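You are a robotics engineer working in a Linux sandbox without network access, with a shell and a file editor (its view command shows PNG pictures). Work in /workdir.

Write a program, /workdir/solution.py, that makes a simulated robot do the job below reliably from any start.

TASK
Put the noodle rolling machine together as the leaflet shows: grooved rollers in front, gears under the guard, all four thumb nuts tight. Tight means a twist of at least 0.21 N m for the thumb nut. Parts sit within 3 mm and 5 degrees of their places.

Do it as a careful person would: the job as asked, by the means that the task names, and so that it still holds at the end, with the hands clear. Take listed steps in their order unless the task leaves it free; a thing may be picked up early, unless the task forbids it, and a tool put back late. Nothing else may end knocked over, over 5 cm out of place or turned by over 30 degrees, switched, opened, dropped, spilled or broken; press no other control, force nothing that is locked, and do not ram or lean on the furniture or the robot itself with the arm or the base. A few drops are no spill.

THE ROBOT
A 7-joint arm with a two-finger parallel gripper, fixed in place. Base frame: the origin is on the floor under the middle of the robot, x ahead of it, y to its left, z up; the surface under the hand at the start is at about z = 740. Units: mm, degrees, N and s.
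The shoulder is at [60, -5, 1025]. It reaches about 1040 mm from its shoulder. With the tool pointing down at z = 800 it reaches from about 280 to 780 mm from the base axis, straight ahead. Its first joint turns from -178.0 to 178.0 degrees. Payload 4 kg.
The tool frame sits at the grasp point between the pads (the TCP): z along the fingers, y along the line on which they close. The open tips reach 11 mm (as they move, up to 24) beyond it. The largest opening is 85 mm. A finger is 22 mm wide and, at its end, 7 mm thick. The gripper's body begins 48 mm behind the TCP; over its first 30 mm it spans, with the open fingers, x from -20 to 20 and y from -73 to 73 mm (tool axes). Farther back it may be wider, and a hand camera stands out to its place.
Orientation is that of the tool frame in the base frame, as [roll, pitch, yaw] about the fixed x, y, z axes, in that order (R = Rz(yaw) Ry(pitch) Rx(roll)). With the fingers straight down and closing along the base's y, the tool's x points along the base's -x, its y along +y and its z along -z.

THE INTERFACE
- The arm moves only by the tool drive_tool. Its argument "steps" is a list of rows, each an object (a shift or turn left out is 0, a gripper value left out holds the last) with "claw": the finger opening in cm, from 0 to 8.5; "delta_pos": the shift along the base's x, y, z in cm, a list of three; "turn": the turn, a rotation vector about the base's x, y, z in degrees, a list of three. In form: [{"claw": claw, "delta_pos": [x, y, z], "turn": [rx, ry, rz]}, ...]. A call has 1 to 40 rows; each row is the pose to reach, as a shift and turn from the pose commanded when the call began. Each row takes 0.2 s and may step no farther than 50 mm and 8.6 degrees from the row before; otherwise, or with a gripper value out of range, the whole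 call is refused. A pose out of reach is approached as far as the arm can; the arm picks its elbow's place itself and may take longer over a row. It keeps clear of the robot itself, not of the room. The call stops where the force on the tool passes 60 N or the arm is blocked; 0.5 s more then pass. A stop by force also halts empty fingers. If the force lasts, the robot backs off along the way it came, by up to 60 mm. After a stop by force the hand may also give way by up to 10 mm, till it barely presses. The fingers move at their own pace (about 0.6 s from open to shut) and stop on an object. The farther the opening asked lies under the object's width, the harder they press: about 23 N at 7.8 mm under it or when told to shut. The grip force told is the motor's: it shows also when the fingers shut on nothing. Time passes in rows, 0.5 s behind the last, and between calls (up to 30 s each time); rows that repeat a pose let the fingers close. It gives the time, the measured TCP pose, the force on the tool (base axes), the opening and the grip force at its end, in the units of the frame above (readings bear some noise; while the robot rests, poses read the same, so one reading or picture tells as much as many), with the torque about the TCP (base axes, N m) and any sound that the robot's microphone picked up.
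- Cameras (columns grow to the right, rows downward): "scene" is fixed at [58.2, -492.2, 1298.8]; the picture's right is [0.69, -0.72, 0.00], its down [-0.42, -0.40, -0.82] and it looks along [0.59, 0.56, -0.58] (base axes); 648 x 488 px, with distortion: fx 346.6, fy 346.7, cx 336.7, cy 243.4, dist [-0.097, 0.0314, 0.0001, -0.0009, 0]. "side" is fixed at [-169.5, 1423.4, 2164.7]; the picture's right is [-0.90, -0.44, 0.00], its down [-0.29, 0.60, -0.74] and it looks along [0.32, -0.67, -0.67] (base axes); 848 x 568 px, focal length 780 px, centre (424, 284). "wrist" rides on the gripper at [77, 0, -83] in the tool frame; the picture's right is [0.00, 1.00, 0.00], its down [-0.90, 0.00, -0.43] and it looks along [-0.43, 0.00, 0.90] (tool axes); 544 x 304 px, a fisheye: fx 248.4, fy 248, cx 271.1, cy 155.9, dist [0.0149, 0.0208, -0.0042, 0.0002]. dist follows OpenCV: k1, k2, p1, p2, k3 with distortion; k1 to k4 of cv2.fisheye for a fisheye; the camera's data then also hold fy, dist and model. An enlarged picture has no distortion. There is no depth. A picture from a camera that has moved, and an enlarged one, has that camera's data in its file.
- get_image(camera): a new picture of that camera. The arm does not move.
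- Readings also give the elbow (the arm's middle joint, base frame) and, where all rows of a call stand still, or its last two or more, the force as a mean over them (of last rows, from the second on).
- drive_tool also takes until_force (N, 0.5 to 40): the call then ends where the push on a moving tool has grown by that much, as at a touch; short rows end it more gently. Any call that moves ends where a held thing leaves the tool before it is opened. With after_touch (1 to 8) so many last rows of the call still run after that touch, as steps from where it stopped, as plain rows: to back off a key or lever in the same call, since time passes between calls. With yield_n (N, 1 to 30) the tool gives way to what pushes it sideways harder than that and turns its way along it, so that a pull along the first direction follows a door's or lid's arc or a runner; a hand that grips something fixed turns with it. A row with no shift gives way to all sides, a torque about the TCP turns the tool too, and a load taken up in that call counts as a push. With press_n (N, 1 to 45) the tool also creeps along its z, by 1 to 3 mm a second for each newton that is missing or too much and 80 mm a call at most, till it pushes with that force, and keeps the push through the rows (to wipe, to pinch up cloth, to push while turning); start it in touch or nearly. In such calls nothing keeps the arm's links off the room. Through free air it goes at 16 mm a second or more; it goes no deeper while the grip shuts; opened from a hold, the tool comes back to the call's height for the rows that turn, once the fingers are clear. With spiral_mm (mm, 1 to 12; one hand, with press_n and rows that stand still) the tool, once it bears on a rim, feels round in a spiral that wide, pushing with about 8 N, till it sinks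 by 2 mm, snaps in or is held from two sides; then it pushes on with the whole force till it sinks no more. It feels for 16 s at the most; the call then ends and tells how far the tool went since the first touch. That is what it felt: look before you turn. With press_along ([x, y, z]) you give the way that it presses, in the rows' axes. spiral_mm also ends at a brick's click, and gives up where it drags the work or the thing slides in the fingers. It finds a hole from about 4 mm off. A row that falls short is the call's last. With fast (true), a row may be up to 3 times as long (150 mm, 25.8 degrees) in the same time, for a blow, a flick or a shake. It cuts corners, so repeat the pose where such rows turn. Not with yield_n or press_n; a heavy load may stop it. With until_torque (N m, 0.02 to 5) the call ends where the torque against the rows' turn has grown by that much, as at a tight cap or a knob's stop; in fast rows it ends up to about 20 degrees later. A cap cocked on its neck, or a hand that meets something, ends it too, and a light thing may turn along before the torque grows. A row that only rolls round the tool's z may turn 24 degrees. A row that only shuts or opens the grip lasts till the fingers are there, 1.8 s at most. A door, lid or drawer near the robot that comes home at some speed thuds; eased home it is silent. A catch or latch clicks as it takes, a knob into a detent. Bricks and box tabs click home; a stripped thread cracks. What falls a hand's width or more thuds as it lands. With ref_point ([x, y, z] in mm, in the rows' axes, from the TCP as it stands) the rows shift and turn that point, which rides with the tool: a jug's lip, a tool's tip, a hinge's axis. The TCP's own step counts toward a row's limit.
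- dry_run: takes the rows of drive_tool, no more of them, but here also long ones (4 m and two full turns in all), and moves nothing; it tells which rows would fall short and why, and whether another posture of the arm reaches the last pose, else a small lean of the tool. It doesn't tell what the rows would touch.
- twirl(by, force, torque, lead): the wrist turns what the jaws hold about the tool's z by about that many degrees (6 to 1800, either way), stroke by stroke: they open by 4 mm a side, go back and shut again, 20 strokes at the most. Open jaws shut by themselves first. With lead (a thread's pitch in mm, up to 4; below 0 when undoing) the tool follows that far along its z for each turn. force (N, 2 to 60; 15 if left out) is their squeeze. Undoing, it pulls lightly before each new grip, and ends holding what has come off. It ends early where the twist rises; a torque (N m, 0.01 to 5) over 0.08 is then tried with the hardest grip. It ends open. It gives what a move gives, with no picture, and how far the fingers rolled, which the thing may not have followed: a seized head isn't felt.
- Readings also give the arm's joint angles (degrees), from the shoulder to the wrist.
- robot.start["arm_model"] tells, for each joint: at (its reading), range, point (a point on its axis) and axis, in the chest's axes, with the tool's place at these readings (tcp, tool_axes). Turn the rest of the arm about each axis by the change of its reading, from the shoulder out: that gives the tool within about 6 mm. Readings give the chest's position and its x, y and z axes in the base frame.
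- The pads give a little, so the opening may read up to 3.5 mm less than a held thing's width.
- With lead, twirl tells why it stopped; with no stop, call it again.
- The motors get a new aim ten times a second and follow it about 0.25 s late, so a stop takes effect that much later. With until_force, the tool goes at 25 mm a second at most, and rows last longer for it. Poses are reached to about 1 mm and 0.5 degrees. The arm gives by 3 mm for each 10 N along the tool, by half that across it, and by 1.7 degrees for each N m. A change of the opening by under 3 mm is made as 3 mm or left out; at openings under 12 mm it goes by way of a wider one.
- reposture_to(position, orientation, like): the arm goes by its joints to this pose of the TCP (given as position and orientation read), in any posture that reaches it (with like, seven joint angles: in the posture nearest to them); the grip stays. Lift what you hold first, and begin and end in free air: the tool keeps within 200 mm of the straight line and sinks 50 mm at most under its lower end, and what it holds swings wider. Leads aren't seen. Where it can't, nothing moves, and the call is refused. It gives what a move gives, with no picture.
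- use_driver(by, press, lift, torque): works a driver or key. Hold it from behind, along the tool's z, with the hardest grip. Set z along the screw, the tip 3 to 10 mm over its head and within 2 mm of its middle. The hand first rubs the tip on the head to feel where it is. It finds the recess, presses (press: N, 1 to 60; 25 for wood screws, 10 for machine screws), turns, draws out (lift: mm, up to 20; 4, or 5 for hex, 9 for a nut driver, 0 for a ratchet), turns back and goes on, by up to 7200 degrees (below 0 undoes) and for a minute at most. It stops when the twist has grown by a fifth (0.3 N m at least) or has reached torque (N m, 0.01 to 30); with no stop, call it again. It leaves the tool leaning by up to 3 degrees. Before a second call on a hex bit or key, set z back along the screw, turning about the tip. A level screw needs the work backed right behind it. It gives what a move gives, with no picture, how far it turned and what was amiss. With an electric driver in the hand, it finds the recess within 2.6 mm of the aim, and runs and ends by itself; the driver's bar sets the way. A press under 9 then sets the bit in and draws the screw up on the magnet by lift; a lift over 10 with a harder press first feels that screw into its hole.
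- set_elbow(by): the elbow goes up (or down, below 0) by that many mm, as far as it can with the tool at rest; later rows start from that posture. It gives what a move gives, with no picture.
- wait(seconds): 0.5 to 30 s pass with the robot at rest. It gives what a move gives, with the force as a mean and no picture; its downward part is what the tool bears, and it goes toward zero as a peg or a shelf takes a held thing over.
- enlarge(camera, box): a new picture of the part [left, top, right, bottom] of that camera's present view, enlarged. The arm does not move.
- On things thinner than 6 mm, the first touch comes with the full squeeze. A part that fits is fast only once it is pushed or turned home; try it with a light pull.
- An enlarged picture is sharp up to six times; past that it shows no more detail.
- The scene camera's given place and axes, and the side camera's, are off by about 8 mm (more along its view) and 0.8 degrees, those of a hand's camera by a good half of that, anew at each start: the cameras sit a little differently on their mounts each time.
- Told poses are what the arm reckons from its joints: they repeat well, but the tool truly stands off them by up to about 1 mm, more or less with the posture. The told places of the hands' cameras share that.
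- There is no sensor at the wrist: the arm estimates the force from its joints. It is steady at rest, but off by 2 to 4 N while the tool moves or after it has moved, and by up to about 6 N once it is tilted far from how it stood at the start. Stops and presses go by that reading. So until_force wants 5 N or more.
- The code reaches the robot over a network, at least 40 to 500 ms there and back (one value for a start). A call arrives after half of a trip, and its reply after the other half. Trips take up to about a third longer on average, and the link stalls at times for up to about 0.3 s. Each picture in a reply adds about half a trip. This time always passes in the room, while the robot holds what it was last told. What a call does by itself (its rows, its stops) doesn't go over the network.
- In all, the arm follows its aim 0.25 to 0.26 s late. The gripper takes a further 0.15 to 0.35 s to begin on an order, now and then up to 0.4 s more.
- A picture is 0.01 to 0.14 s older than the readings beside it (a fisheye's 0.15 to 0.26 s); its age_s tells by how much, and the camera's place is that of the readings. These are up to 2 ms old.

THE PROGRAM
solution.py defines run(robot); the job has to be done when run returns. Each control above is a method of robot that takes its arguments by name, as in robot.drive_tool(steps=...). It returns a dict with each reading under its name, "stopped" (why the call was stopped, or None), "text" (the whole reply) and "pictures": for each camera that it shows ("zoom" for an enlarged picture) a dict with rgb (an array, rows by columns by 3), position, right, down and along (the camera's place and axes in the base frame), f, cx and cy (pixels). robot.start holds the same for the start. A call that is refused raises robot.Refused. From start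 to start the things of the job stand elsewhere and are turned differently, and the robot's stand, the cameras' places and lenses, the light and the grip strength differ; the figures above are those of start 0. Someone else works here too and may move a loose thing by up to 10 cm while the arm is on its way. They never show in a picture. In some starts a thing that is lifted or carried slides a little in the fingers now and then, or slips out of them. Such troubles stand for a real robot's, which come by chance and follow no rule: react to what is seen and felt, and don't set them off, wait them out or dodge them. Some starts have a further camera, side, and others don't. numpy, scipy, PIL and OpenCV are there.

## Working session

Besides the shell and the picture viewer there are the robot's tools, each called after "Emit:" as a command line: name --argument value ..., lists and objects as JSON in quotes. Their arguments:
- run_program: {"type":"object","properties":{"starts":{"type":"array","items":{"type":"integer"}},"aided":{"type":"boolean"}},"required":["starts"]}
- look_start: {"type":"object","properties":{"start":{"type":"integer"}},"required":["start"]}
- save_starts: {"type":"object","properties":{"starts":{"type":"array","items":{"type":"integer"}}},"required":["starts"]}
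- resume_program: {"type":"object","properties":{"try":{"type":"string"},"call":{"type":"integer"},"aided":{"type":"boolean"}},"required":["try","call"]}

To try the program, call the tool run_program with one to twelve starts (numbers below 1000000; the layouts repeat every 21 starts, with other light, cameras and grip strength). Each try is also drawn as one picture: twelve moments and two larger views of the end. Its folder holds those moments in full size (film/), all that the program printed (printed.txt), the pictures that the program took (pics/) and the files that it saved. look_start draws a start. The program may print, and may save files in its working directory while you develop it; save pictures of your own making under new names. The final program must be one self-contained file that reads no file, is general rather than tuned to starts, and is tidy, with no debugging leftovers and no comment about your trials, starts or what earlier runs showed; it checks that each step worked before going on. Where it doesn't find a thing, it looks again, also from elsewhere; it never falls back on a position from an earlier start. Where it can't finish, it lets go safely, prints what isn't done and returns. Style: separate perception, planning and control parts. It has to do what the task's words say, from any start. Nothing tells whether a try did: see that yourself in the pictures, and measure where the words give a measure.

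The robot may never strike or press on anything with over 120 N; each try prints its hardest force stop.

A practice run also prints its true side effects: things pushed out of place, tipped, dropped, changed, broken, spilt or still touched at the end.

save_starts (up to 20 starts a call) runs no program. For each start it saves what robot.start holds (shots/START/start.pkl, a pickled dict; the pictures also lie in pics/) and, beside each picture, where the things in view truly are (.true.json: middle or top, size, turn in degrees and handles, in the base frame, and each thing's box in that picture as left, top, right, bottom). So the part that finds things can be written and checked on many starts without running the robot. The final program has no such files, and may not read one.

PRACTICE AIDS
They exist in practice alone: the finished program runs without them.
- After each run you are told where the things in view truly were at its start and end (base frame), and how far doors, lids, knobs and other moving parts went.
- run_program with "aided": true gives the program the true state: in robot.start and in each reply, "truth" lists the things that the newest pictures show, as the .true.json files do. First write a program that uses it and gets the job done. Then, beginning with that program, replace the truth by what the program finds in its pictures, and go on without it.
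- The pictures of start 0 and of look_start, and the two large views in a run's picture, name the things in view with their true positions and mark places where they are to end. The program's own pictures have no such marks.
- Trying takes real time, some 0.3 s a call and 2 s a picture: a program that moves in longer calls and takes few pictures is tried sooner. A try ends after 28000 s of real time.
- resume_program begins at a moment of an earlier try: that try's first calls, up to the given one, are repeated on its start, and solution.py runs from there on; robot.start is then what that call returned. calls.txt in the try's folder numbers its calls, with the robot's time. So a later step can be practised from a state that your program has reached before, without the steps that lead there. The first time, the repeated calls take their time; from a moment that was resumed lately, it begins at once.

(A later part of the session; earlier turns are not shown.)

Emit:
run_program --starts '[2,3,5,6,7,8,9,10]' --aided true

```text
start 2: the program ran to its end; ended at 756 s after 280 calls; force stops 0; side effects: nm frame1 was dropped, not set down; nm frame0 was dropped, not set down; picture: runs/047_start2/film.png
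truly, at the start (base frame, mm): side frame middle [677.0, -87.0, 787.0], turned -91.0 degrees; clamp bar middle [450.0, -25.0, 746.0], turned -2.0 degrees; side frame middle [668.0, -142.0, 787.0], turned -92.0 degrees; clamp bar middle [529.0, -106.0, 746.0], turned -155.0 degrees; grooved roller middle [429.0, 464.0, 764.0], turned -87.0 degrees; grooved roller middle [491.0, 467.0, 764.0], turned -87.0 degrees; smooth roller middle [553.0, 470.0, 764.0], turned -87.0 degrees; drive roller middle [614.0, 488.0, 764.0], turned -87.0 degrees; bearing block middle [441.0, -165.0, 751.0], turned -87.0 degrees; bearing block middle [472.0, 134.0, 751.0], turned -20.0 degrees; bearing block middle [772.0, -229.0, 751.0], turned -52.0 degrees; bearing block middle [738.0, 70.0, 751.0], turned -87.0 degrees; gear guard middle [615.0, -295.0, 786.0], turned 109.0 degrees; feed table middle [867.0, 519.0, 771.0], turned 6.0 degrees; hand wheel middle [767.0, 453.0, 754.0], turned -86.0 degrees; thumb nut middle [445.0, -225.0, 747.0], turned -120.0 degrees
truly, at the end (base frame, mm): side frame middle [600.0, 71.0, 801.0], turned -90.0 degrees; clamp bar middle [450.0, -25.0, 746.0], turned -2.0 degrees; side frame middle [600.0, 229.0, 801.0], turned -90.0 degrees; clamp bar middle [529.0, -106.0, 746.0], turned -155.0 degrees; grooved roller middle [429.0, 464.0, 764.0], turned -87.0 degrees; grooved roller middle [491.0, 467.0, 764.0], turned -87.0 degrees; smooth roller middle [553.0, 470.0, 764.0], turned -87.0 degrees; drive roller middle [614.0, 488.0, 764.0], turned -87.0 degrees; bearing block middle [441.0, -165.0, 751.0], turned -87.0 degrees; bearing block middle [472.0, 134.0, 751.0], turned -20.0 degrees; bearing block middle [772.0, -229.0, 751.0], turned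 -52.0 degrees; bearing block middle [738.0, 70.0, 751.0], turned -87.0 degrees; gear guard middle [615.0, -295.0, 786.0], turned 109.0 degrees; feed table middle [867.0, 519.0, 771.0], turned 6.0 degrees; hand wheel middle [767.0, 453.0, 754.0], turned -86.0 degrees; thumb nut middle [445.0, -225.0, 747.0], turned -120.0 degrees
calib 8 8 [ 3.56  1.09  7.99  0.7  -0.37 -0.55  1.74  2.06  1.92 -0.41 -0.04  0.19] rms 2.39
calib 8 8 [ 0.01 -0.   -0.05  0.   -0.01 -0.03  0.04  0.01  0.04  0.   -0.01  0.03] rms 2.43
Trying again: the side frame slipped out of the fingers.
Trying again: the side frame slipped out of the fingers.
Trying again: the side frame slipped out of the fingers.
Trying again: the side frame slipped out of the fingers.

start 3: the program ran to its end; ended at 690 s after 295 calls; force stops 0; side effects: none; picture: runs/047_start3/film.png
truly, at the start (base frame, mm): side frame middle [515.0, -100.0, 787.0], turned 55.0 degrees; clamp bar middle [347.0, -250.0, 746.0], turned -175.0 degrees; side frame middle [700.0, -151.0, 787.0], turned -78.0 degrees; clamp bar middle [401.0, 98.0, 746.0], turned 20.0 degrees; grooved roller middle [405.0, 435.0, 764.0], turned -96.0 degrees; grooved roller middle [466.0, 429.0, 764.0], turned -96.0 degrees; smooth roller middle [528.0, 423.0, 764.0], turned -96.0 degrees; drive roller middle [591.0, 432.0, 764.0], turned -96.0 degrees; bearing block middle [512.0, -280.0, 751.0], turned 130.0 degrees; bearing block middle [779.0, -236.0, 751.0], turned 67.0 degrees; bearing block middle [380.0, -34.0, 751.0], turned 122.0 degrees; bearing block middle [562.0, -389.0, 751.0], turned 155.0 degrees; gear guard middle [610.0, -221.0, 786.0], turned -90.0 degrees; feed table middle [806.0, 492.0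, 771.0], turned 13.0 degrees; hand wheel middle [395.0, 291.0, 782.0], turned 4.0 degrees; thumb nut middle [398.0, -232.0, 747.0], turned -100.0 degrees
truly, at the end (base frame, mm): side frame middle [477.0, 172.0, 766.0], turned -81.0 degrees; clamp bar middle [347.0, -250.0, 746.0], turned -175.0 degrees; side frame middle [564.0, -115.0, 787.0], turned -120.0 degrees; clamp bar middle [401.0, 98.0, 746.0], turned 20.0 degrees; grooved roller middle [405.0, 435.0, 764.0], turned -96.0 degrees; grooved roller middle [466.0, 429.0, 764.0], turned -96.0 degrees; smooth roller middle [528.0, 423.0, 764.0], turned -96.0 degrees; drive roller middle [591.0, 432.0, 764.0], turned -96.0 degrees; bearing block middle [512.0, -280.0, 751.0], turned 130.0 degrees; bearing block middle [779.0, -236.0, 751.0], turned 67.0 degrees; bearing block middle [380.0, -34.0, 751.0], turned 122.0 degrees; bearing block middle [562.0, -389.0, 751.0], turned 155.0 degrees; gear guard middle [610.0, -221.0, 786.0], turned -90.0 degrees; feed table middle [806.0, 492.0, 771.0], turned 13.0 degrees; hand wheel middle [395.0, 291.0, 782.0], turned 4.0 degrees; thumb nut middle [398.0, -232.0, 747.0], turned -100.0 degrees
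calib 8 8 [-8.04  1.18 -1.47  0.1  -0.23  0.55 -3.06  0.15 10.84 -0.54  0.29  0.1 ] rms 1.12
calib 8 8 [-0.01 -0.02  0.   -0.01 -0.01  0.03 -0.09 -0.04  0.02 -0.01  0.02 -0.03] rms 1.12
Trying again: the side frame slipped out of the fingers.
Trying again: no free path.
Trying again: the side frame slipped out of the fingers.
END left frame Impasse("the left frame couldn't be fitted")

start 5: the program ran to its end; ended at 1321 s after 403 calls; force stops 0; side effects: none; picture: runs/047_start5/film.png
truly, at the start (base frame, mm): side frame middle [679.0, -291.0, 787.0], turned -57.0 degrees; clamp bar middle [414.0, -169.0, 746.0], turned 157.0 degrees; side frame middle [459.0, -413.0, 787.0], turned -142.0 degrees; clamp bar middle [290.0, -309.0, 746.0], turned -16.0 degrees; grooved roller middle [646.0, 111.0, 764.0], turned -136.0 degrees; grooved roller middle [688.0, 66.0, 764.0], turned -136.0 degrees; smooth roller middle [731.0, 21.0, 764.0], turned -136.0 degrees; drive roller middle [785.0, -13.0, 764.0], turned -136.0 degrees; bearing block middle [394.0, -651.0, 751.0], turned -95.0 degrees; bearing block middle [486.0, -89.0, 751.0], turned 42.0 degrees; bearing block middle [437.0, -304.0, 751.0], turned -127.0 degrees; bearing block middle [367.0, -341.0, 751.0], turned 23.0 degrees; gear guard middle [437.0, -556.0, 786.0], turned -122.0 degrees; feed table middle [965.0, -164.0, 771.0], turned -40.0 degrees; hand wheel middle [809.0, -127.0, 786.0], turned -127.0 degrees; thumb nut middle [192.0, -382.0, 747.0], turned -155.0 degrees
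truly, at the end (base frame, mm): side frame middle [510.0, -269.0, 801.0], turned 45.0 degrees; clamp bar middle [414.0, -169.0, 746.0], turned 157.0 degrees; side frame middle [621.0, -156.0, 801.0], turned -135.0 degrees; clamp bar middle [290.0, -309.0, 746.0], turned -16.0 degrees; grooved roller middle [646.0, 111.0, 764.0], turned -136.0 degrees; grooved roller middle [688.0, 66.0, 764.0], turned -136.0 degrees; smooth roller middle [731.0, 21.0, 764.0], turned -136.0 degrees; drive roller middle [785.0, -13.0, 764.0], turned -136.0 degrees; bearing block middle [394.0, -651.0, 751.0], turned -95.0 degrees; bearing block middle [486.0, -89.0, 751.0], turned 42.0 degrees; bearing block middle [428.0, -297.0, 753.0], turned -140.0 degrees; bearing block middle [360.0, -338.0, 751.0], turned 21.0 degrees; gear guard middle [437.0, -556.0, 786.0], turned -122.0 degrees; feed table middle [965.0, -164.0, 771.0], turned -40.0 degrees; hand wheel middle [809.0, -127.0, 786.0], turned -127.0 degrees; thumb nut middle [192.0, -382.0, 747.0], turned -155.0 degrees
calib 8 8 [ 4.51 -4.89 -7.05 -0.48 -1.13  0.86 -0.6   4.63  9.81  0.03 -0.07 -0.48] rms 1.14
calib 8 8 [-0.    0.   -0.   -0.    0.    0.01 -0.02 -0.02  0.01 -0.    0.   -0.01] rms 1.15
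Trying again: the side frame slipped out of the fingers.
Trying again: the side frame slipped out of the fingers.
Trying again: the side frame slipped out of the fingers.
Trying again: the side frame slipped out of the fingers.
Trying again: the side frame slipped out of the fingers.
Trying again: the side frame isn't where it was.

start 6: the program ran to its end; ended at 226 s after 108 calls; force stops 0; side effects: none; picture: runs/047_start6/film.png
truly, at the start (base frame, mm): side frame middle [446.0, -495.0, 787.0], turned 102.0 degrees; clamp bar middle [188.0, -317.0, 746.0], turned -46.0 degrees; side frame middle [297.0, -513.0, 787.0], turned -128.0 degrees; clamp bar middle [235.0, -406.0, 746.0], turned -56.0 degrees; grooved roller middle [569.0, 19.0, 764.0], turned -137.0 degrees; grooved roller middle [611.0, -27.0, 764.0], turned -137.0 degrees; smooth roller middle [653.0, -73.0, 764.0], turned -137.0 degrees; drive roller middle [706.0, -108.0, 764.0], turned -137.0 degrees; bearing block middle [18.0, -518.0, 751.0], turned -15.0 degrees; bearing block middle [145.0, -571.0, 751.0], turned 70.0 degrees; bearing block middle [328.0, -238.0, 751.0], turned -105.0 degrees; bearing block middle [218.0, -593.0, 751.0], turned 3.0 degrees; gear guard middle [402.0, -691.0, 786.0], turned 121.0 degrees; feed table middle [897.0, -236.0, 771.0], turned 38.0 degrees; hand wheel middle [766.0, -219.0, 786.0], turned -135.0 degrees; thumb nut middle [129.0, -431.0, 747.0], turned -116.0 degrees
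truly, at the end (base frame, mm): side frame middle [553.0, -436.0, 752.0], turned -43.0 degrees; clamp bar middle [188.0, -317.0, 746.0], turned -46.0 degrees; side frame middle [551.0, -227.0, 801.0], turned -135.0 degrees; clamp bar middle [235.0, -406.0, 746.0], turned -56.0 degrees; grooved roller middle [569.0, 19.0, 764.0], turned -137.0 degrees; grooved roller middle [611.0, -27.0, 764.0], turned -137.0 degrees; smooth roller middle [653.0, -73.0, 764.0], turned -137.0 degrees; drive roller middle [706.0, -108.0, 764.0], turned -137.0 degrees; bearing block middle [18.0, -518.0, 751.0], turned -15.0 degrees; bearing block middle [145.0, -571.0, 751.0], turned 70.0 degrees; bearing block middle [328.0, -238.0, 751.0], turned -105.0 degrees; bearing block middle [218.0, -593.0, 751.0], turned 3.0 degrees; gear guard middle [402.0, -691.0, 786.0], turned 121.0 degrees; feed table middle [897.0, -236.0, 771.0], turned 38.0 degrees; hand wheel middle [766.0, -219.0, 786.0], turned -135.0 degrees; thumb nut middle [129.0, -431.0, 747.0], turned -116.0 degrees
calib 8 8 [ 1.11  9.7   9.2   0.3   0.44 -0.25 -0.12  0.22 -6.92 -0.22  0.18  0.09] rms 1.18
calib 8 8 [-0.01 -0.    0.01 -0.    0.    0.01 -0.04 -0.01 -0.   -0.    0.01 -0.01] rms 1.18
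Trying again: the side frame slipped out of the fingers.
Trying again: the side frame has slid far in the fingers.
END right frame Impasse('no way is found to fetch the right frame')

start 7: the program ran to its end; ended at 956 s after 418 calls; force stops 2, the hardest at 79 N; side effects: nm frame0 was dropped, not set down; picture: runs/047_start7/film.png
truly, at the start (base frame, mm): side frame middle [542.0, 424.0, 787.0], turned -22.0 degrees; clamp bar middle [405.0, 196.0, 746.0], turned 36.0 degrees; side frame middle [664.0, 361.0, 787.0], turned -44.0 degrees; clamp bar middle [462.0, 239.0, 746.0], turned 48.0 degrees; grooved roller middle [49.0, 589.0, 764.0], turned -26.0 degrees; grooved roller middle [77.0, 645.0, 764.0], turned -26.0 degrees; smooth roller middle [104.0, 700.0, 764.0], turned -26.0 degrees; drive roller middle [118.0, 763.0, 764.0], turned -26.0 degrees; bearing block middle [154.0, 497.0, 751.0], turned -2.0 degrees; bearing block middle [490.0, 320.0, 751.0], turned -167.0 degrees; bearing block middle [355.0, 323.0, 751.0], turned -148.0 degrees; bearing block middle [697.0, 74.0, 751.0], turned -12.0 degrees; gear guard middle [688.0, 219.0, 786.0], turned -30.0 degrees; feed table middle [307.0, 636.0, 771.0], turned 57.0 degrees; hand wheel middle [345.0, 816.0, 782.0], turned -157.0 degrees; thumb nut middle [574.0, 222.0, 747.0], turned -93.0 degrees
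truly, at the end (base frame, mm): side frame middle [409.0, 439.0, 801.0], turned 135.0 degrees; clamp bar middle [405.0, 196.0, 746.0], turned 36.0 degrees; side frame middle [298.0, 550.0, 801.0], turned 135.0 degrees; clamp bar middle [462.0, 239.0, 746.0], turned 48.0 degrees; grooved roller middle [49.0, 589.0, 764.0], turned -26.0 degrees; grooved roller middle [77.0, 645.0, 764.0], turned -26.0 degrees; smooth roller middle [104.0, 700.0, 764.0], turned -26.0 degrees; drive roller middle [118.0, 763.0, 764.0], turned -26.0 degrees; bearing block middle [154.0, 497.0, 751.0], turned -2.0 degrees; bearing block middle [451.0, 308.0, 751.0], turned -156.0 degrees; bearing block middle [355.0, 323.0, 751.0], turned -148.0 degrees; bearing block middle [697.0, 74.0, 751.0], turned -12.0 degrees; gear guard middle [688.0, 219.0, 786.0], turned -30.0 degrees; feed table middle [-107.0, 745.0, 771.0], turned 90.0 degrees; hand wheel middle [342.0, 820.0, 782.0], turned -139.0 degrees; thumb nut middle [574.0, 222.0, 747.0], turned -93.0 degrees
calib 8 8 [ 7.63 11.6  11.4   0.52 -0.44  0.24  2.75 -1.43 -2.91  0.14 -0.16 -0.  ] rms 0.77
calib 8 8 [ 0.    0.    0.01  0.   -0.   -0.    0.    0.01 -0.    0.   -0.    0.  ] rms 0.78
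Trying again: the side frame slipped out of the fingers.
Trying again: the side frame slipped out of the fingers.
Trying again: the side frame slipped out of the fingers.
Trying again: stopped while withdrawing.
Trying again: stopped while withdrawing.
Trying again: the side frame slipped out of the fingers.
Trying again: the side frame slipped out of the fingers.
Trying again: the side frame slipped out of the fingers.

start 8: the program ran to its end; ended at 874 s after 316 calls; force stops 0; side effects: none; picture: runs/047_start8/film.png
truly, at the start (base frame, mm): side frame middle [545.0, 346.0, 787.0], turned 55.0 degrees; clamp bar middle [286.0, 357.0, 746.0], turned 81.0 degrees; side frame middle [741.0, 202.0, 787.0], turned -85.0 degrees; clamp bar middle [398.0, 273.0, 746.0], turned 139.0 degrees; grooved roller middle [36.0, 596.0, 764.0], turned -46.0 degrees; grooved roller middle [80.0, 640.0, 764.0], turned -46.0 degrees; smooth roller middle [125.0, 683.0, 764.0], turned -46.0 degrees; drive roller middle [158.0, 737.0, 764.0], turned -46.0 degrees; bearing block middle [499.0, 195.0, 751.0], turned 105.0 degrees; bearing block middle [568.0, 423.0, 751.0], turned 40.0 degrees; bearing block middle [655.0, 391.0, 751.0], turned -118.0 degrees; bearing block middle [674.0, 20.0, 751.0], turned 6.0 degrees; gear guard middle [769.0, 382.0, 786.0], turned 113.0 degrees; feed table middle [235.0, 844.0, 771.0], turned 26.0 degrees; hand wheel middle [277.0, 630.0, 782.0], turned 47.0 degrees; thumb nut middle [508.0, 133.0, 747.0], turned -49.0 degrees
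truly, at the end (base frame, mm): side frame middle [297.0, 551.0, 801.0], turned 135.0 degrees; clamp bar middle [286.0, 357.0, 746.0], turned 81.0 degrees; side frame middle [410.0, 440.0, 801.0], turned -45.0 degrees; clamp bar middle [398.0, 273.0, 746.0], turned 139.0 degrees; grooved roller middle [335.0, 470.0, 820.0], turned -45.0 degrees; grooved roller middle [335.0, 471.0, 788.0], turned -45.0 degrees; smooth roller middle [377.0, 514.0, 788.0], turned -45.0 degrees; drive roller middle [367.0, 524.0, 820.0], turned -45.0 degrees; bearing block middle [499.0, 195.0, 751.0], turned 105.0 degrees; bearing block middle [571.0, 437.0, 751.0], turned 58.0 degrees; bearing block middle [655.0, 391.0, 751.0], turned -118.0 degrees; bearing block middle [674.0, 20.0, 751.0], turned 6.0 degrees; gear guard middle [769.0, 382.0, 786.0], turned 113.0 degrees; feed table middle [235.0, 844.0, 771.0], turned 26.0 degrees; hand wheel middle [337.0, 682.0, 765.0], turned -117.0 degrees; thumb nut middle [508.0, 133.0, 747.0], turned -49.0 degrees
calib 8 8 [-4.14  0.38  1.34  0.22  0.7  -0.83  2.82 -1.26 -5.2  -0.25 -0.26  0.3 ] rms 1.77
calib 8 8 [-0.13  0.09  0.39  0.05  0.07 -0.08  0.09 -0.25 -0.2  -0.07 -0.01  0.08] rms 0.9
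Trying again: the side frame has slid far in the fingers.
Trying again: the grooved roller slipped out of the fingers.
Trying again: no free path.
Trying again: the smooth roller slipped out of the fingers.
Trying again: the grooved roller slipped out of the fingers.
Trying again: the drive roller slipped out of the fingers.

start 9: the program ran to its end; ended at 917 s after 290 calls; force stops 0; side effects: none; picture: runs/047_start9/film.png
truly, at the start (base frame, mm): side frame middle [652.0, 240.0, 787.0], turned -45.0 degrees; clamp bar middle [389.0, 184.0, 746.0], turned 83.0 degrees; side frame middle [685.0, 190.0, 787.0], turned -42.0 degrees; clamp bar middle [502.0, 110.0, 746.0], turned 114.0 degrees; grooved roller middle [121.0, 423.0, 764.0], turned -37.0 degrees; grooved roller middle [159.0, 473.0, 764.0], turned -37.0 degrees; smooth roller middle [197.0, 522.0, 764.0], turned -37.0 degrees; drive roller middle [222.0, 581.0, 764.0], turned -37.0 degrees; bearing block middle [419.0, 531.0, 751.0], turned -22.0 degrees; bearing block middle [796.0, 74.0, 751.0], turned -154.0 degrees; bearing block middle [644.0, -138.0, 751.0], turned -58.0 degrees; bearing block middle [564.0, 404.0, 751.0], turned -163.0 degrees; gear guard middle [681.0, 91.0, 786.0], turned -51.0 degrees; feed table middle [256.0, 689.0, 771.0], turned -41.0 degrees; hand wheel middle [475.0, 815.0, 782.0], turned -65.0 degrees; thumb nut middle [541.0, 39.0, 747.0], turned -31.0 degrees
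truly, at the end (base frame, mm): side frame middle [368.0, 410.0, 801.0], turned -45.0 degrees; clamp bar middle [389.0, 184.0, 746.0], turned 83.0 degrees; side frame middle [480.0, 297.0, 801.0], turned 136.0 degrees; clamp bar middle [502.0, 110.0, 746.0], turned 114.0 degrees; grooved roller middle [121.0, 424.0, 764.0], turned -37.0 degrees; grooved roller middle [157.0, 478.0, 764.0], turned -37.0 degrees; smooth roller middle [198.0, 524.0, 764.0], turned -37.0 degrees; drive roller middle [218.0, 587.0, 764.0], turned -37.0 degrees; bearing block middle [419.0, 531.0, 751.0], turned -22.0 degrees; bearing block middle [796.0, 74.0, 751.0], turned -154.0 degrees; bearing block middle [644.0, -138.0, 751.0], turned -58.0 degrees; bearing block middle [564.0, 404.0, 751.0], turned -163.0 degrees; gear guard middle [681.0, 91.0, 786.0], turned -51.0 degrees; feed table middle [256.0, 689.0, 771.0], turned -41.0 degrees; hand wheel middle [475.0, 815.0, 782.0], turned -65.0 degrees; thumb nut middle [541.0, 39.0, 747.0], turned -31.0 degrees
calib 8 8 [ 0.53  0.18  6.49  0.44  0.02 -0.09  5.77  2.2   6.65 -0.01  0.69  0.19] rms 0.85
calib 8 8 [ 0.    0.   -0.   -0.   -0.    0.    0.01 -0.01  0.02 -0.   -0.   -0.  ] rms 0.86
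Trying again: the side frame slipped out of the fingers.
Trying again: the side frame slipped out of the fingers.
Trying again: the side frame slipped out of the fingers.
Trying again: the side frame slipped out of the fingers.
Trying again: no free path.

start 10: the program ran to its end; ended at 1228 s after 515 calls; force stops 0; side effects: nm block3 was dropped, not set down; nm block1 was dropped, not set down; nm bar1 was dropped, not set down; nm block0 was dropped, not set down; picture: runs/047_start10/film.png
truly, at the start (base frame, mm): side frame middle [489.0, 375.0, 787.0], turned -43.0 degrees; clamp bar middle [213.0, 359.0, 746.0], turned 71.0 degrees; side frame middle [593.0, 296.0, 787.0], turned -53.0 degrees; clamp bar middle [430.0, 211.0, 746.0], turned 152.0 degrees; grooved roller middle [41.0, 533.0, 764.0], turned -40.0 degrees; grooved roller middle [81.0, 581.0, 764.0], turned -40.0 degrees; smooth roller middle [120.0, 628.0, 764.0], turned -40.0 degrees; drive roller middle [148.0, 686.0, 764.0], turned -40.0 degrees; bearing block middle [696.0, 186.0, 751.0], turned 11.0 degrees; bearing block middle [320.0, 189.0, 751.0], turned 40.0 degrees; bearing block middle [490.0, 168.0, 751.0], turned 60.0 degrees; bearing block middle [640.0, 79.0, 751.0], turned -173.0 degrees; gear guard middle [640.0, 244.0, 786.0], turned -51.0 degrees; feed table middle [253.0, 884.0, 771.0], turned 114.0 degrees; hand wheel middle [261.0, 652.0, 782.0], turned 57.0 degrees; thumb nut middle [585.0, 133.0, 747.0], turned -59.0 degrees
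truly, at the end (base frame, mm): side frame middle [375.0, 403.0, 801.0], turned -45.0 degrees; clamp bar middle [263.0, 516.0, 854.0], turned -45.0 degrees; side frame middle [263.0, 515.0, 801.0], turned -45.0 degrees; clamp bar middle [374.0, 403.0, 854.0], turned -46.0 degrees; grooved roller middle [300.0, 436.0, 820.0], turned -45.0 degrees; grooved roller middle [299.0, 436.0, 788.0], turned -45.0 degrees; smooth roller middle [341.0, 479.0, 788.0], turned -45.0 degrees; drive roller middle [331.0, 489.0, 820.0], turned -45.0 degrees; bearing block middle [353.0, 382.0, 836.0], turned 135.0 degrees; bearing block middle [396.0, 425.0, 836.0], turned -45.0 degrees; bearing block middle [284.0, 536.0, 836.0], turned 135.0 degrees; bearing block middle [241.0, 494.0, 836.0], turned -44.0 degrees; gear guard middle [640.0, 244.0, 786.0], turned -51.0 degrees; feed table middle [253.0, 884.0, 771.0], turned 114.0 degrees; hand wheel middle [261.0, 652.0, 782.0], turned 57.0 degrees; thumb nut middle [585.0, 133.0, 747.0], turned -59.0 degrees
calib 8 8 [ 2.94  9.29  2.52  0.36 -0.43 -0.83  2.88  2.17 -2.82 -0.17  0.5   0.03] rms 1.21
calib 8 8 [ 0.03  0.04  0.07  0.04 -0.01 -0.06  0.14 -0.09  0.   -0.02 -0.02  0.07] rms 1.16
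Trying again: the bearing block slipped out of the fingers.
Trying again: the bearing block slipped out of the fingers.
Trying again: the bearing block slipped out of the fingers.
Trying again: the bearing block slipped out of the fingers.
Trying again: the clamp bar slipped out of the fingers.
Trying again: the clamp bar slipped out of the fingers.
```

```bash
cd /workdir; grep -v "machine \[" runs/047_start3/log.txt | cut -c1-230 | head -120
```

```text
[0] PLAN 346 {'left frame': 3, 'right frame': 3}
[42] survey: missing []
[42] left frame <- side frame [515.51 -99.93 788.25] seat w 18 32.0 lean 0 skew 0 t 74.6
[46]   see side frame 0.92 [-0.08 -0.29 -0.25 -0.03 -0.06  0.03]
[48]   at grasp [-0.09  0.08  0.11 -0.14 -0.05 -0.26] None
[49]   closed 18.1 21.6 [-0.1  -0.28 -0.09 -0.04 -0.05 -0.26] [1.  0.4 0.2]
[53] DROP side frame frac 0.72 at [-12.62 -40.5  199.53]
[53] SETBACK the side frame slipped out of the fingers
[54]   TRUE side frame [504.0, 123.0, 801.0] 33.0 m [-46. -27.  46.]
[59]   found side frame [503.92 122.99 800.86] 0 True m94
[67] SETBACK no free path
[68] left frame <- side frame [503.92 122.99 800.86] seat w 18 32.0 lean 0 skew 0 t 189.7
[71]   see side frame 0.96 [ 0.22  0.85  0.45  0.74  0.05 -0.06]
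[73]   at grasp [-1.09  0.03 -0.08  0.07 -0.05 -0.11] None
[74]   closed 18.1 21.7 [-1.07 -0.19 -0.28  0.07  0.05 -0.11] [0.7 0.1 0.2]
[78] DROP side frame frac 0.83 at [ -7.2   61.2  199.77]
[78] SETBACK the side frame slipped out of the fingers
[79]   TRUE side frame [477.0, 172.0, 766.0] -81.0 m [-73.  22.  11.]
[80]   inspect 0.09 [-4.25  0.67 -0.01  0.    0.   -1.36]
[82]   inspect 0.04 [ 0.28  0.08 -0.    0.   -0.    0.01]
[85]   inspect 0.06 [ 0.85 -1.8   0.01  0.    0.    0.55]
[90]   found side frame [477.16 172.24 767.24] 1 True m93
[99]   found side frame [477.13 172.13 767.14] 1 True m92
[99]   review [543.05 211.43 954.92] missing []
[99] left frame <- side frame [ 699.86 -150.53  788.23] bench w 18 32.0 lean 0 skew 0 t 281.6
[103]   see side frame 0.96 [ 0.17 -0.2  -0.03  0.03 -0.03 -0.02]
[105]   at grasp [ 0.12  0.59  0.3   0.18 -0.08  0.11] None
[106]   closed 18.1 21.7 [ 0.23  0.1  -0.2  -0.02  0.32  0.01] [1.1 1.4 0.4]
[110]   hold 0.97 [-0.12  0.19  0.37  0.07 -0.55  0.07] width 18.1 F [ 0.4 -1.1 -5.9]
[112]     push left -0.7 off [-0.18 -0.52  0.68] F [-0.8 -1.7 -2. ] row 10: force
[115]   see side frame 0.95 [ 0.55  0.38 -0.06  0.02 -0.   -0.12]
[115] left frame <- side frame [ 564.75 -114.37  788.05] bench w 18 32.0 lean 0 skew 0 t 342.1
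[119]   see side frame 0.94 [ 0.01 -0.4  -0.17 -0.01 -0.03 -0.  ]
[121]   at grasp [ 0.06  0.07 -0.32 -0.33  0.01  0.37] None
[122]   closed 18.1 21.6 [ 0.06  0.07 -0.52 -0.33  0.01  0.27] [ 0.5 -1.1  0.9]
[126]   hold 0.96 [ 0.04  0.28 -0.07  0.3  -0.22  0.03] width 18.1 F [ 0.7 -0.5 -5.4]
[128]     push left 0.0 off [-0.47  0.28 -0.04] F [-0.2 -1.5 -5. ] row 10: force
[131]   see side frame 0.96 [-0.29 -0.24 -0.15 -0.   -0.   -0.03]
[131] left frame <- side frame [ 564.85 -115.4   787.96] bench w 18 32.0 lean 0 skew 0 t 372.2
[135]   see side frame 0.95 [-0.06  0.22 -0.1   0.01 -0.    0.02]
[137]   at grasp [ 0.19 -0.4  -0.04  0.19  0.01 -0.01] None
[138]   closed 18.1 21.8 [ 0.11 -0.35 -0.04  0.19  0.01 -0.11] [-0.2 -0.4  0.5]
[142]   hold 1.00 [ 0.23  0.03  0.27 -0.06 -0.41  0.17] width 18.1 F [-0.4 -0.8 -5.6]
[144]     push left -0.5 off [0.4  0.3  0.51] F [ 0.2 -0.5 -5. ] row 10: force
[147]   see side frame 0.95 [-0.17 -0.85 -0.1   0.01 -0.02 -0.08]
[147] left frame <- side frame [ 565.44 -115.63  788.01] bench w 18 32.0 lean 0 skew 0 t 401.6
[151]   see side frame 0.94 [ 0.16  0.03 -0.14 -0.   -0.01  0.01]
[153]   at grasp [-0.14  0.32  0.07 -0.33 -0.19  0.33] None
[154]   closed 18.1 22.1 [-0.07  0.04 -0.22 -0.33 -0.19  0.13] [ 0.1  0.2 -0.3]
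[157]   hold 0.97 [0.12 0.25 0.11 0.4  0.01 0.02] width 18.1 F [-0.2 -1.7 -5. ]
[159]     push left -0.1 off [0.11 0.5  0.15] F [ 0.7 -1.9 -0.4] None
[162]   see side frame 0.96 [-0.61 -0.33 -0.11  0.01  0.01 -0.04]
[162] left frame <- side frame [ 564.78 -115.72  788.  ] bench w 18 32.0 lean 0 skew 0 t 430.4
[166]   see side frame 0.96 [-0.13 -0.12 -0.08  0.01  0.   -0.  ]
[168]   at grasp [-0.34  0.09  0.42  0.11 -0.08  0.16] None
[169]   closed 18.1 22.1 [-0.3  -0.05  0.12  0.01 -0.08  0.06] [ 0.6 -0.6  0. ]
[172]   hold 0.97 [-0.2   0.14  0.41  0.14 -0.13  0.02] width 18.1 F [-0.1 -0.6 -5.4]
[174]     push left -0.1 off [-0.16  0.26  0.1 ] F [-0.2  0.5 -4.7] row 10: force
[177]   see side frame 0.95 [-0.25 -0.11 -0.13  0.    0.01  0.2 ]
[177] left frame <- side frame [ 564.76 -115.29  787.98] bench w 18 32.0 lean 0 skew 0 t 459.0
[181]   see side frame 0.95 [-0.09 -0.04 -0.07  0.01  0.    0.01]
[183]   at grasp [-0.06  0.05 -0.09  0.01 -0.09 -0.08] None
[184]   closed 18.1 21.7 [ 0.06 -0.14 -0.39  0.01 -0.09 -0.08] [-0.8 -0.4  0. ]
[187]   hold 0.98 [ 0.02  0.19  0.06  0.1  -0.19  0.12] width 18.1 F [ 0.5 -1.2 -5.5]
[189]     push left -0.4 off [0.22 0.82 0.37] F [ 0.8 -0.5 -5.2] row 10: force
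[192]   see side frame 0.96 [-1.09 -0.42 -0.17 -0.01 -0.    0.19]
[192] left frame <- side frame [ 564.61 -116.18  787.94] bench w 18 32.0 lean 0 skew 0 t 487.9
[195]   see side frame 0.95 [-0.17  0.05 -0.03  0.03 -0.02 -0.01]
[197]   at grasp [ 0.36  0.21 -0.18  0.08  0.32 -0.12] None
[198]   closed 18.1 21.4 [ 0.38 -0.15 -0.58  0.08  0.32 -0.12] [ 0.8 -1.  -0.3]
[201]   hold 0.97 [ 0.31  0.14  0.13  0.05 -0.55  0.14] width 18.1 F [-0.8 -0.1 -5.9]
[203]     push left -0.1 off [-0.06 -0.48  0.11] F [ 0.1 -0.7 -4.3] row 10: force
[206]   see side frame 0.95 [ 0.81 -0.56 -0.06  0.02 -0.02  0.12]
[206] left frame <- side frame [ 565.69 -114.63  788.04] bench w 18 32.0 lean 0 skew 0 t 515.4
[209]   see side frame 0.95 [-0.15  0.1  -0.05  0.02  0.03  0.01]
[211]   at grasp [ 0.62  0.44 -0.31  0.11  0.04 -0.18] None
[212]   closed 18.1 21.8 [ 0.64  0.08 -0.61  0.11  0.14 -0.28] [ 0.6 -0.1 -0.3]
[215]   hold 0.97 [ 0.08  0.2  -0.06  0.21 -0.3   0.19] width 18.1 F [-0.5 -1.1 -5.4]
[217]     push left -0.3 off [ 0.17 -0.37  0.25] F [-1.3 -0.6 -5.3] row 10: force
[220]   see side frame 0.95 [ 0.3  -0.52 -0.1   0.01 -0.02  0.19]
[220] left frame <- side frame [ 565.39 -115.04  788.01] bench w 18 32.0 lean 0 skew 0 t 542.8
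[223]   see side frame 0.94 [ 0.13  0.11 -0.13  0.   -0.02  0.09]
[225]   at grasp [ 0.48 -0.06  0.18 -0.04  0.02  0.38] None
[226]   closed 18.1 21.8 [ 0.57 -0.11 -0.22 -0.04  0.02  0.28] [ 0.2 -0.6  0.1]
[229]   hold 0.97 [ 0.1   0.16  0.02  0.01 -0.29  0.04] width 18.1 F [-0.9 -0.7 -5.4]
[231]     push left -0.6 off [1.04 0.76 0.56] F [ 0.5 -0.2 -3. ] row 10: force
[234]   see side frame 0.96 [-0.59 -0.8  -0.13  0.    0.    0.3 ]
[234] left frame <- side frame [ 565.19 -115.94  787.98] bench w 18 32.0 lean 0 skew 0 t 570.2
[237]   see side frame 0.95 [-0.13  0.05 -0.05  0.02  0.    0.01]
[239]   at grasp [ 0.29  0.14 -0.07  0.01 -0.08 -0.09] None
[240]   closed 18.1 21.8 [ 0.33 -0.   -0.27  0.01 -0.08 -0.09] [-0.3  0.2 -0.4]
[243]   hold 0.97 [-0.13  0.21  0.09  0.1  -0.24  0.12] width 18.1 F [-0.1 -1.  -5. ]
[245]     push left -0.4 off [ 0.16 -0.52  0.37] F [-0.2 -1.3 -4.3] row 10: force
[248]   see side frame 0.95 [ 0.51 -0.36 -0.13  0.    0.02 -0.27]
[248] left frame <- side frame [ 565.37 -114.76  787.98] bench w 18 32.0 lean 0 skew 0 t 598.9
[251]   see side frame 0.96 [ 0.06 -0.05 -0.08  0.01 -0.   -0.01]
[253]   at grasp [ 0.09 -0.33 -0.2   0.01 -0.09  0.32] None
[254]   closed 18.1 22.1 [ 0.19 -0.15 -0.4   0.01  0.01  0.22] [-0.3 -0.9 -0.2]
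[257]   hold 0.99 [ 0.39  0.09  0.16 -0.06 -0.36  0.03] width 18.1 F [-0.5 -0.7 -5.1]
[259]     push left -0.6 off [0.34 0.32 0.57] F [-0.6 -1.  -5.3] row 11: force
[262]   see side frame 0.95 [-0.27 -0.99 -0.1   0.01 -0.02  0.28]
[262] left frame <- side frame [ 565.51 -115.77  788.  ] bench w 18 32.0 lean 0 skew 0 t 627.8
[265]   see side frame 0.95 [-0.06  0.36 -0.07  0.02 -0.02  0.01]
[267]   at grasp [ 0.36  0.61  0.24 -0.04 -0.27 -0.1 ] None
[268]   closed 18.1 21.7 [ 0.42  0.11  0.04 -0.14 -0.27 -0.1 ] [ 1.2 -0.3  0.6]
[271]   hold 0.98 [ 0.43  0.32  0.01  0.4  -0.01  0.13] width 18.1 F [-0.1 -0.4 -4.8]
[273]     push left -0.5 off [-0.01  0.06  0.48] F [-0.2 -0.4 -5.5] row 10: force
[276]   see side frame 0.96 [ 0.14 -0.81 -0.08  0.01 -0.03 -0.25]
[276] left frame <- side frame [ 565.55 -115.34  788.03] bench w 18 32.0 lean 0 skew 0 t 656.3
[279]   see side frame 0.95 [-0.02  0.17 -0.18 -0.02 -0.02  0.  ]
[281]   at grasp [-0.21  0.36 -0.35  0.15  0.2   0.35] None
[282]   closed 18.1 22.0 [-0.09  0.17 -0.65  0.05  0.2   0.25] [ 1.5 -0.1 -0.5]
[285]   hold 0.98 [ 0.12  0.13  0.1   0.   -0.56  0.02] width 18.1 F [ 0.  -1.2 -5.2]
[287]     push left -0.5 off [-0.7  -0.07  0.45] F [ 0.  -1.2 -2.3] row 10: force
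[290]   see side frame 0.96 [-0.05  0.66 -0.1   0.01 -0.02  0.02]
[290] Traceback (most recent call last):
  File "solution.py", line 2620, in run
    save_state(job); job.fill(seat)
                     ~~~~~~~~^^^^^^
  File "solution.py", line 2457, in fill
```

```bash
cd /workdir; grep -v "machine \[" runs/047_start6/log.txt | cut -c1-230 | head -60
```

```text
[0] PLAN 108 {'left frame': 2, 'right frame': 2}
[44] survey: missing []
[44] left frame <- side frame [ 445.7  -495.67  786.64] seat w 18 32.0 lean 0 skew 0 t 70.6
[47]   see side frame 0.92 [ 0.44 -0.17  0.06  0.06  0.08  0.04]
[49]   at grasp [ 0.16 -1.04 -0.3   0.2  -0.52 -0.16] None
[50]   closed 18.0 35.4 [ 0.18 -0.63 -0.6   0.1  -0.52 -0.06] [ 1.  -0.2  0.9]
[53]    SOUND ['heard: thud']
[54] DROP side frame frac 0.56 at [ 83.25 -79.08 199.64]
[54] SETBACK the side frame slipped out of the fingers
[55]   TRUE side frame [553.0, -436.0, 752.0] -43.0 m [149. -67.  -1.]
[60]   found side frame [ 553.01 -436.85  752.21] 1 False m90
[60]   review [ 498.01 -398.34  953.  ] missing []
[60] left frame <- side frame [ 296.91 -513.43  786.45] seat w 18 32.0 lean 0 skew 0 t 131.2
[63]   see side frame 0.90 [ 0.26  0.09  0.04  0.01  0.09 -0.02]
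[65]   at grasp [-0.34  0.01 -0.4  -0.24  0.02 -0.2 ] None
[66]   closed 18.0 35.9 [-0.32 -0.13 -0.6  -0.24  0.02 -0.2 ] [0.1 1.9 0.8]
[70] DROP side frame frac 1.00 at [ -0.55  77.93 200.51]
[72]   hold 0.77 [ 1.47 -0.05 28.83 -0.11 -0.07  0.09] width 18.5 F [-2.2 -0.5  0.9]
[72] SETBACK the side frame has slid far in the fingers
[75]   hold 0.84 [-0.06 -0.13  0.69 -0.21 -0.36 -0.04] width 18.5 F [ 0.1  0.  -4.3]
[77]     push left 0.1 off [ 0.47  0.53 -0.08] F [ 1.4 -0.4  1.2] None
[80]   see side frame 0.97 [-5.14  0.4   0.06  0.04 -0.1   0.22]
[80] left frame <- side frame [ 293.56 -517.03  786.56] seat w 18 32.0 lean 0 skew 0 t 173.5
[83]   see side frame 0.90 [ 0.08 -0.3   0.09  0.04  0.1   0.11]
[85]   at grasp [-0.57 -0.09 -0.54  0.05 -0.2   0.03] None
[86]   closed 18.0 36.0 [-0.63 -0.17 -0.54  0.05 -0.1   0.03] [0.8 1.2 1.1]
[89]   hold 0.91 [-0.5   0.01  0.81  0.02  0.55  0.04] width 18.0 F [-0.3  1.3 -4.5]
[97]   aimed [ 0.31 -0.4  -0.95 -0.17  0.19 -0.17]
[98]     push left 97.7 off [ -0.66  -0.21 -97.65] F [-0.9  1.2 -3.1] row 22: force
[99]     felt ['the tool went since the first touch: [0.2, -0.7, -79.9]']
[100]     push left -0.4 off [ 1.1  -0.15  0.44] F [-2.3  2.1  0.3] None
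[103]   inspect 0.82 [-0.47 -0.73 -0.02 -0.   -0.05  0.07]
[103] Traceback (most recent call last):
  File "solution.py", line 2620, in run
    save_state(job); job.fill(seat)
                     ~~~~~~~~^^^^^^
  File "solution.py", line 2450, in fill
    self.advance(seat)
    ~~~~~~~~~~~~^^^^^^
  File "solution.py", line 2436, in advance
    raise Impasse(f"no way is found to fetch the {seat.name}")
<run_path>.Impasse: no way is found to fetch the right frame

[108] TRUTH n=16 bias [-40.4  -3.6 -51.5] [('right frame', [553.0, -436.0, 752.0]), ('right bar', [188.0, -317.0, 746.0]), ('left frame', [39.9, 3.9, 51.9]), ('right bar', [235.0, -406.0, 746.0]), ('lower front roller', [569.0, 19
```

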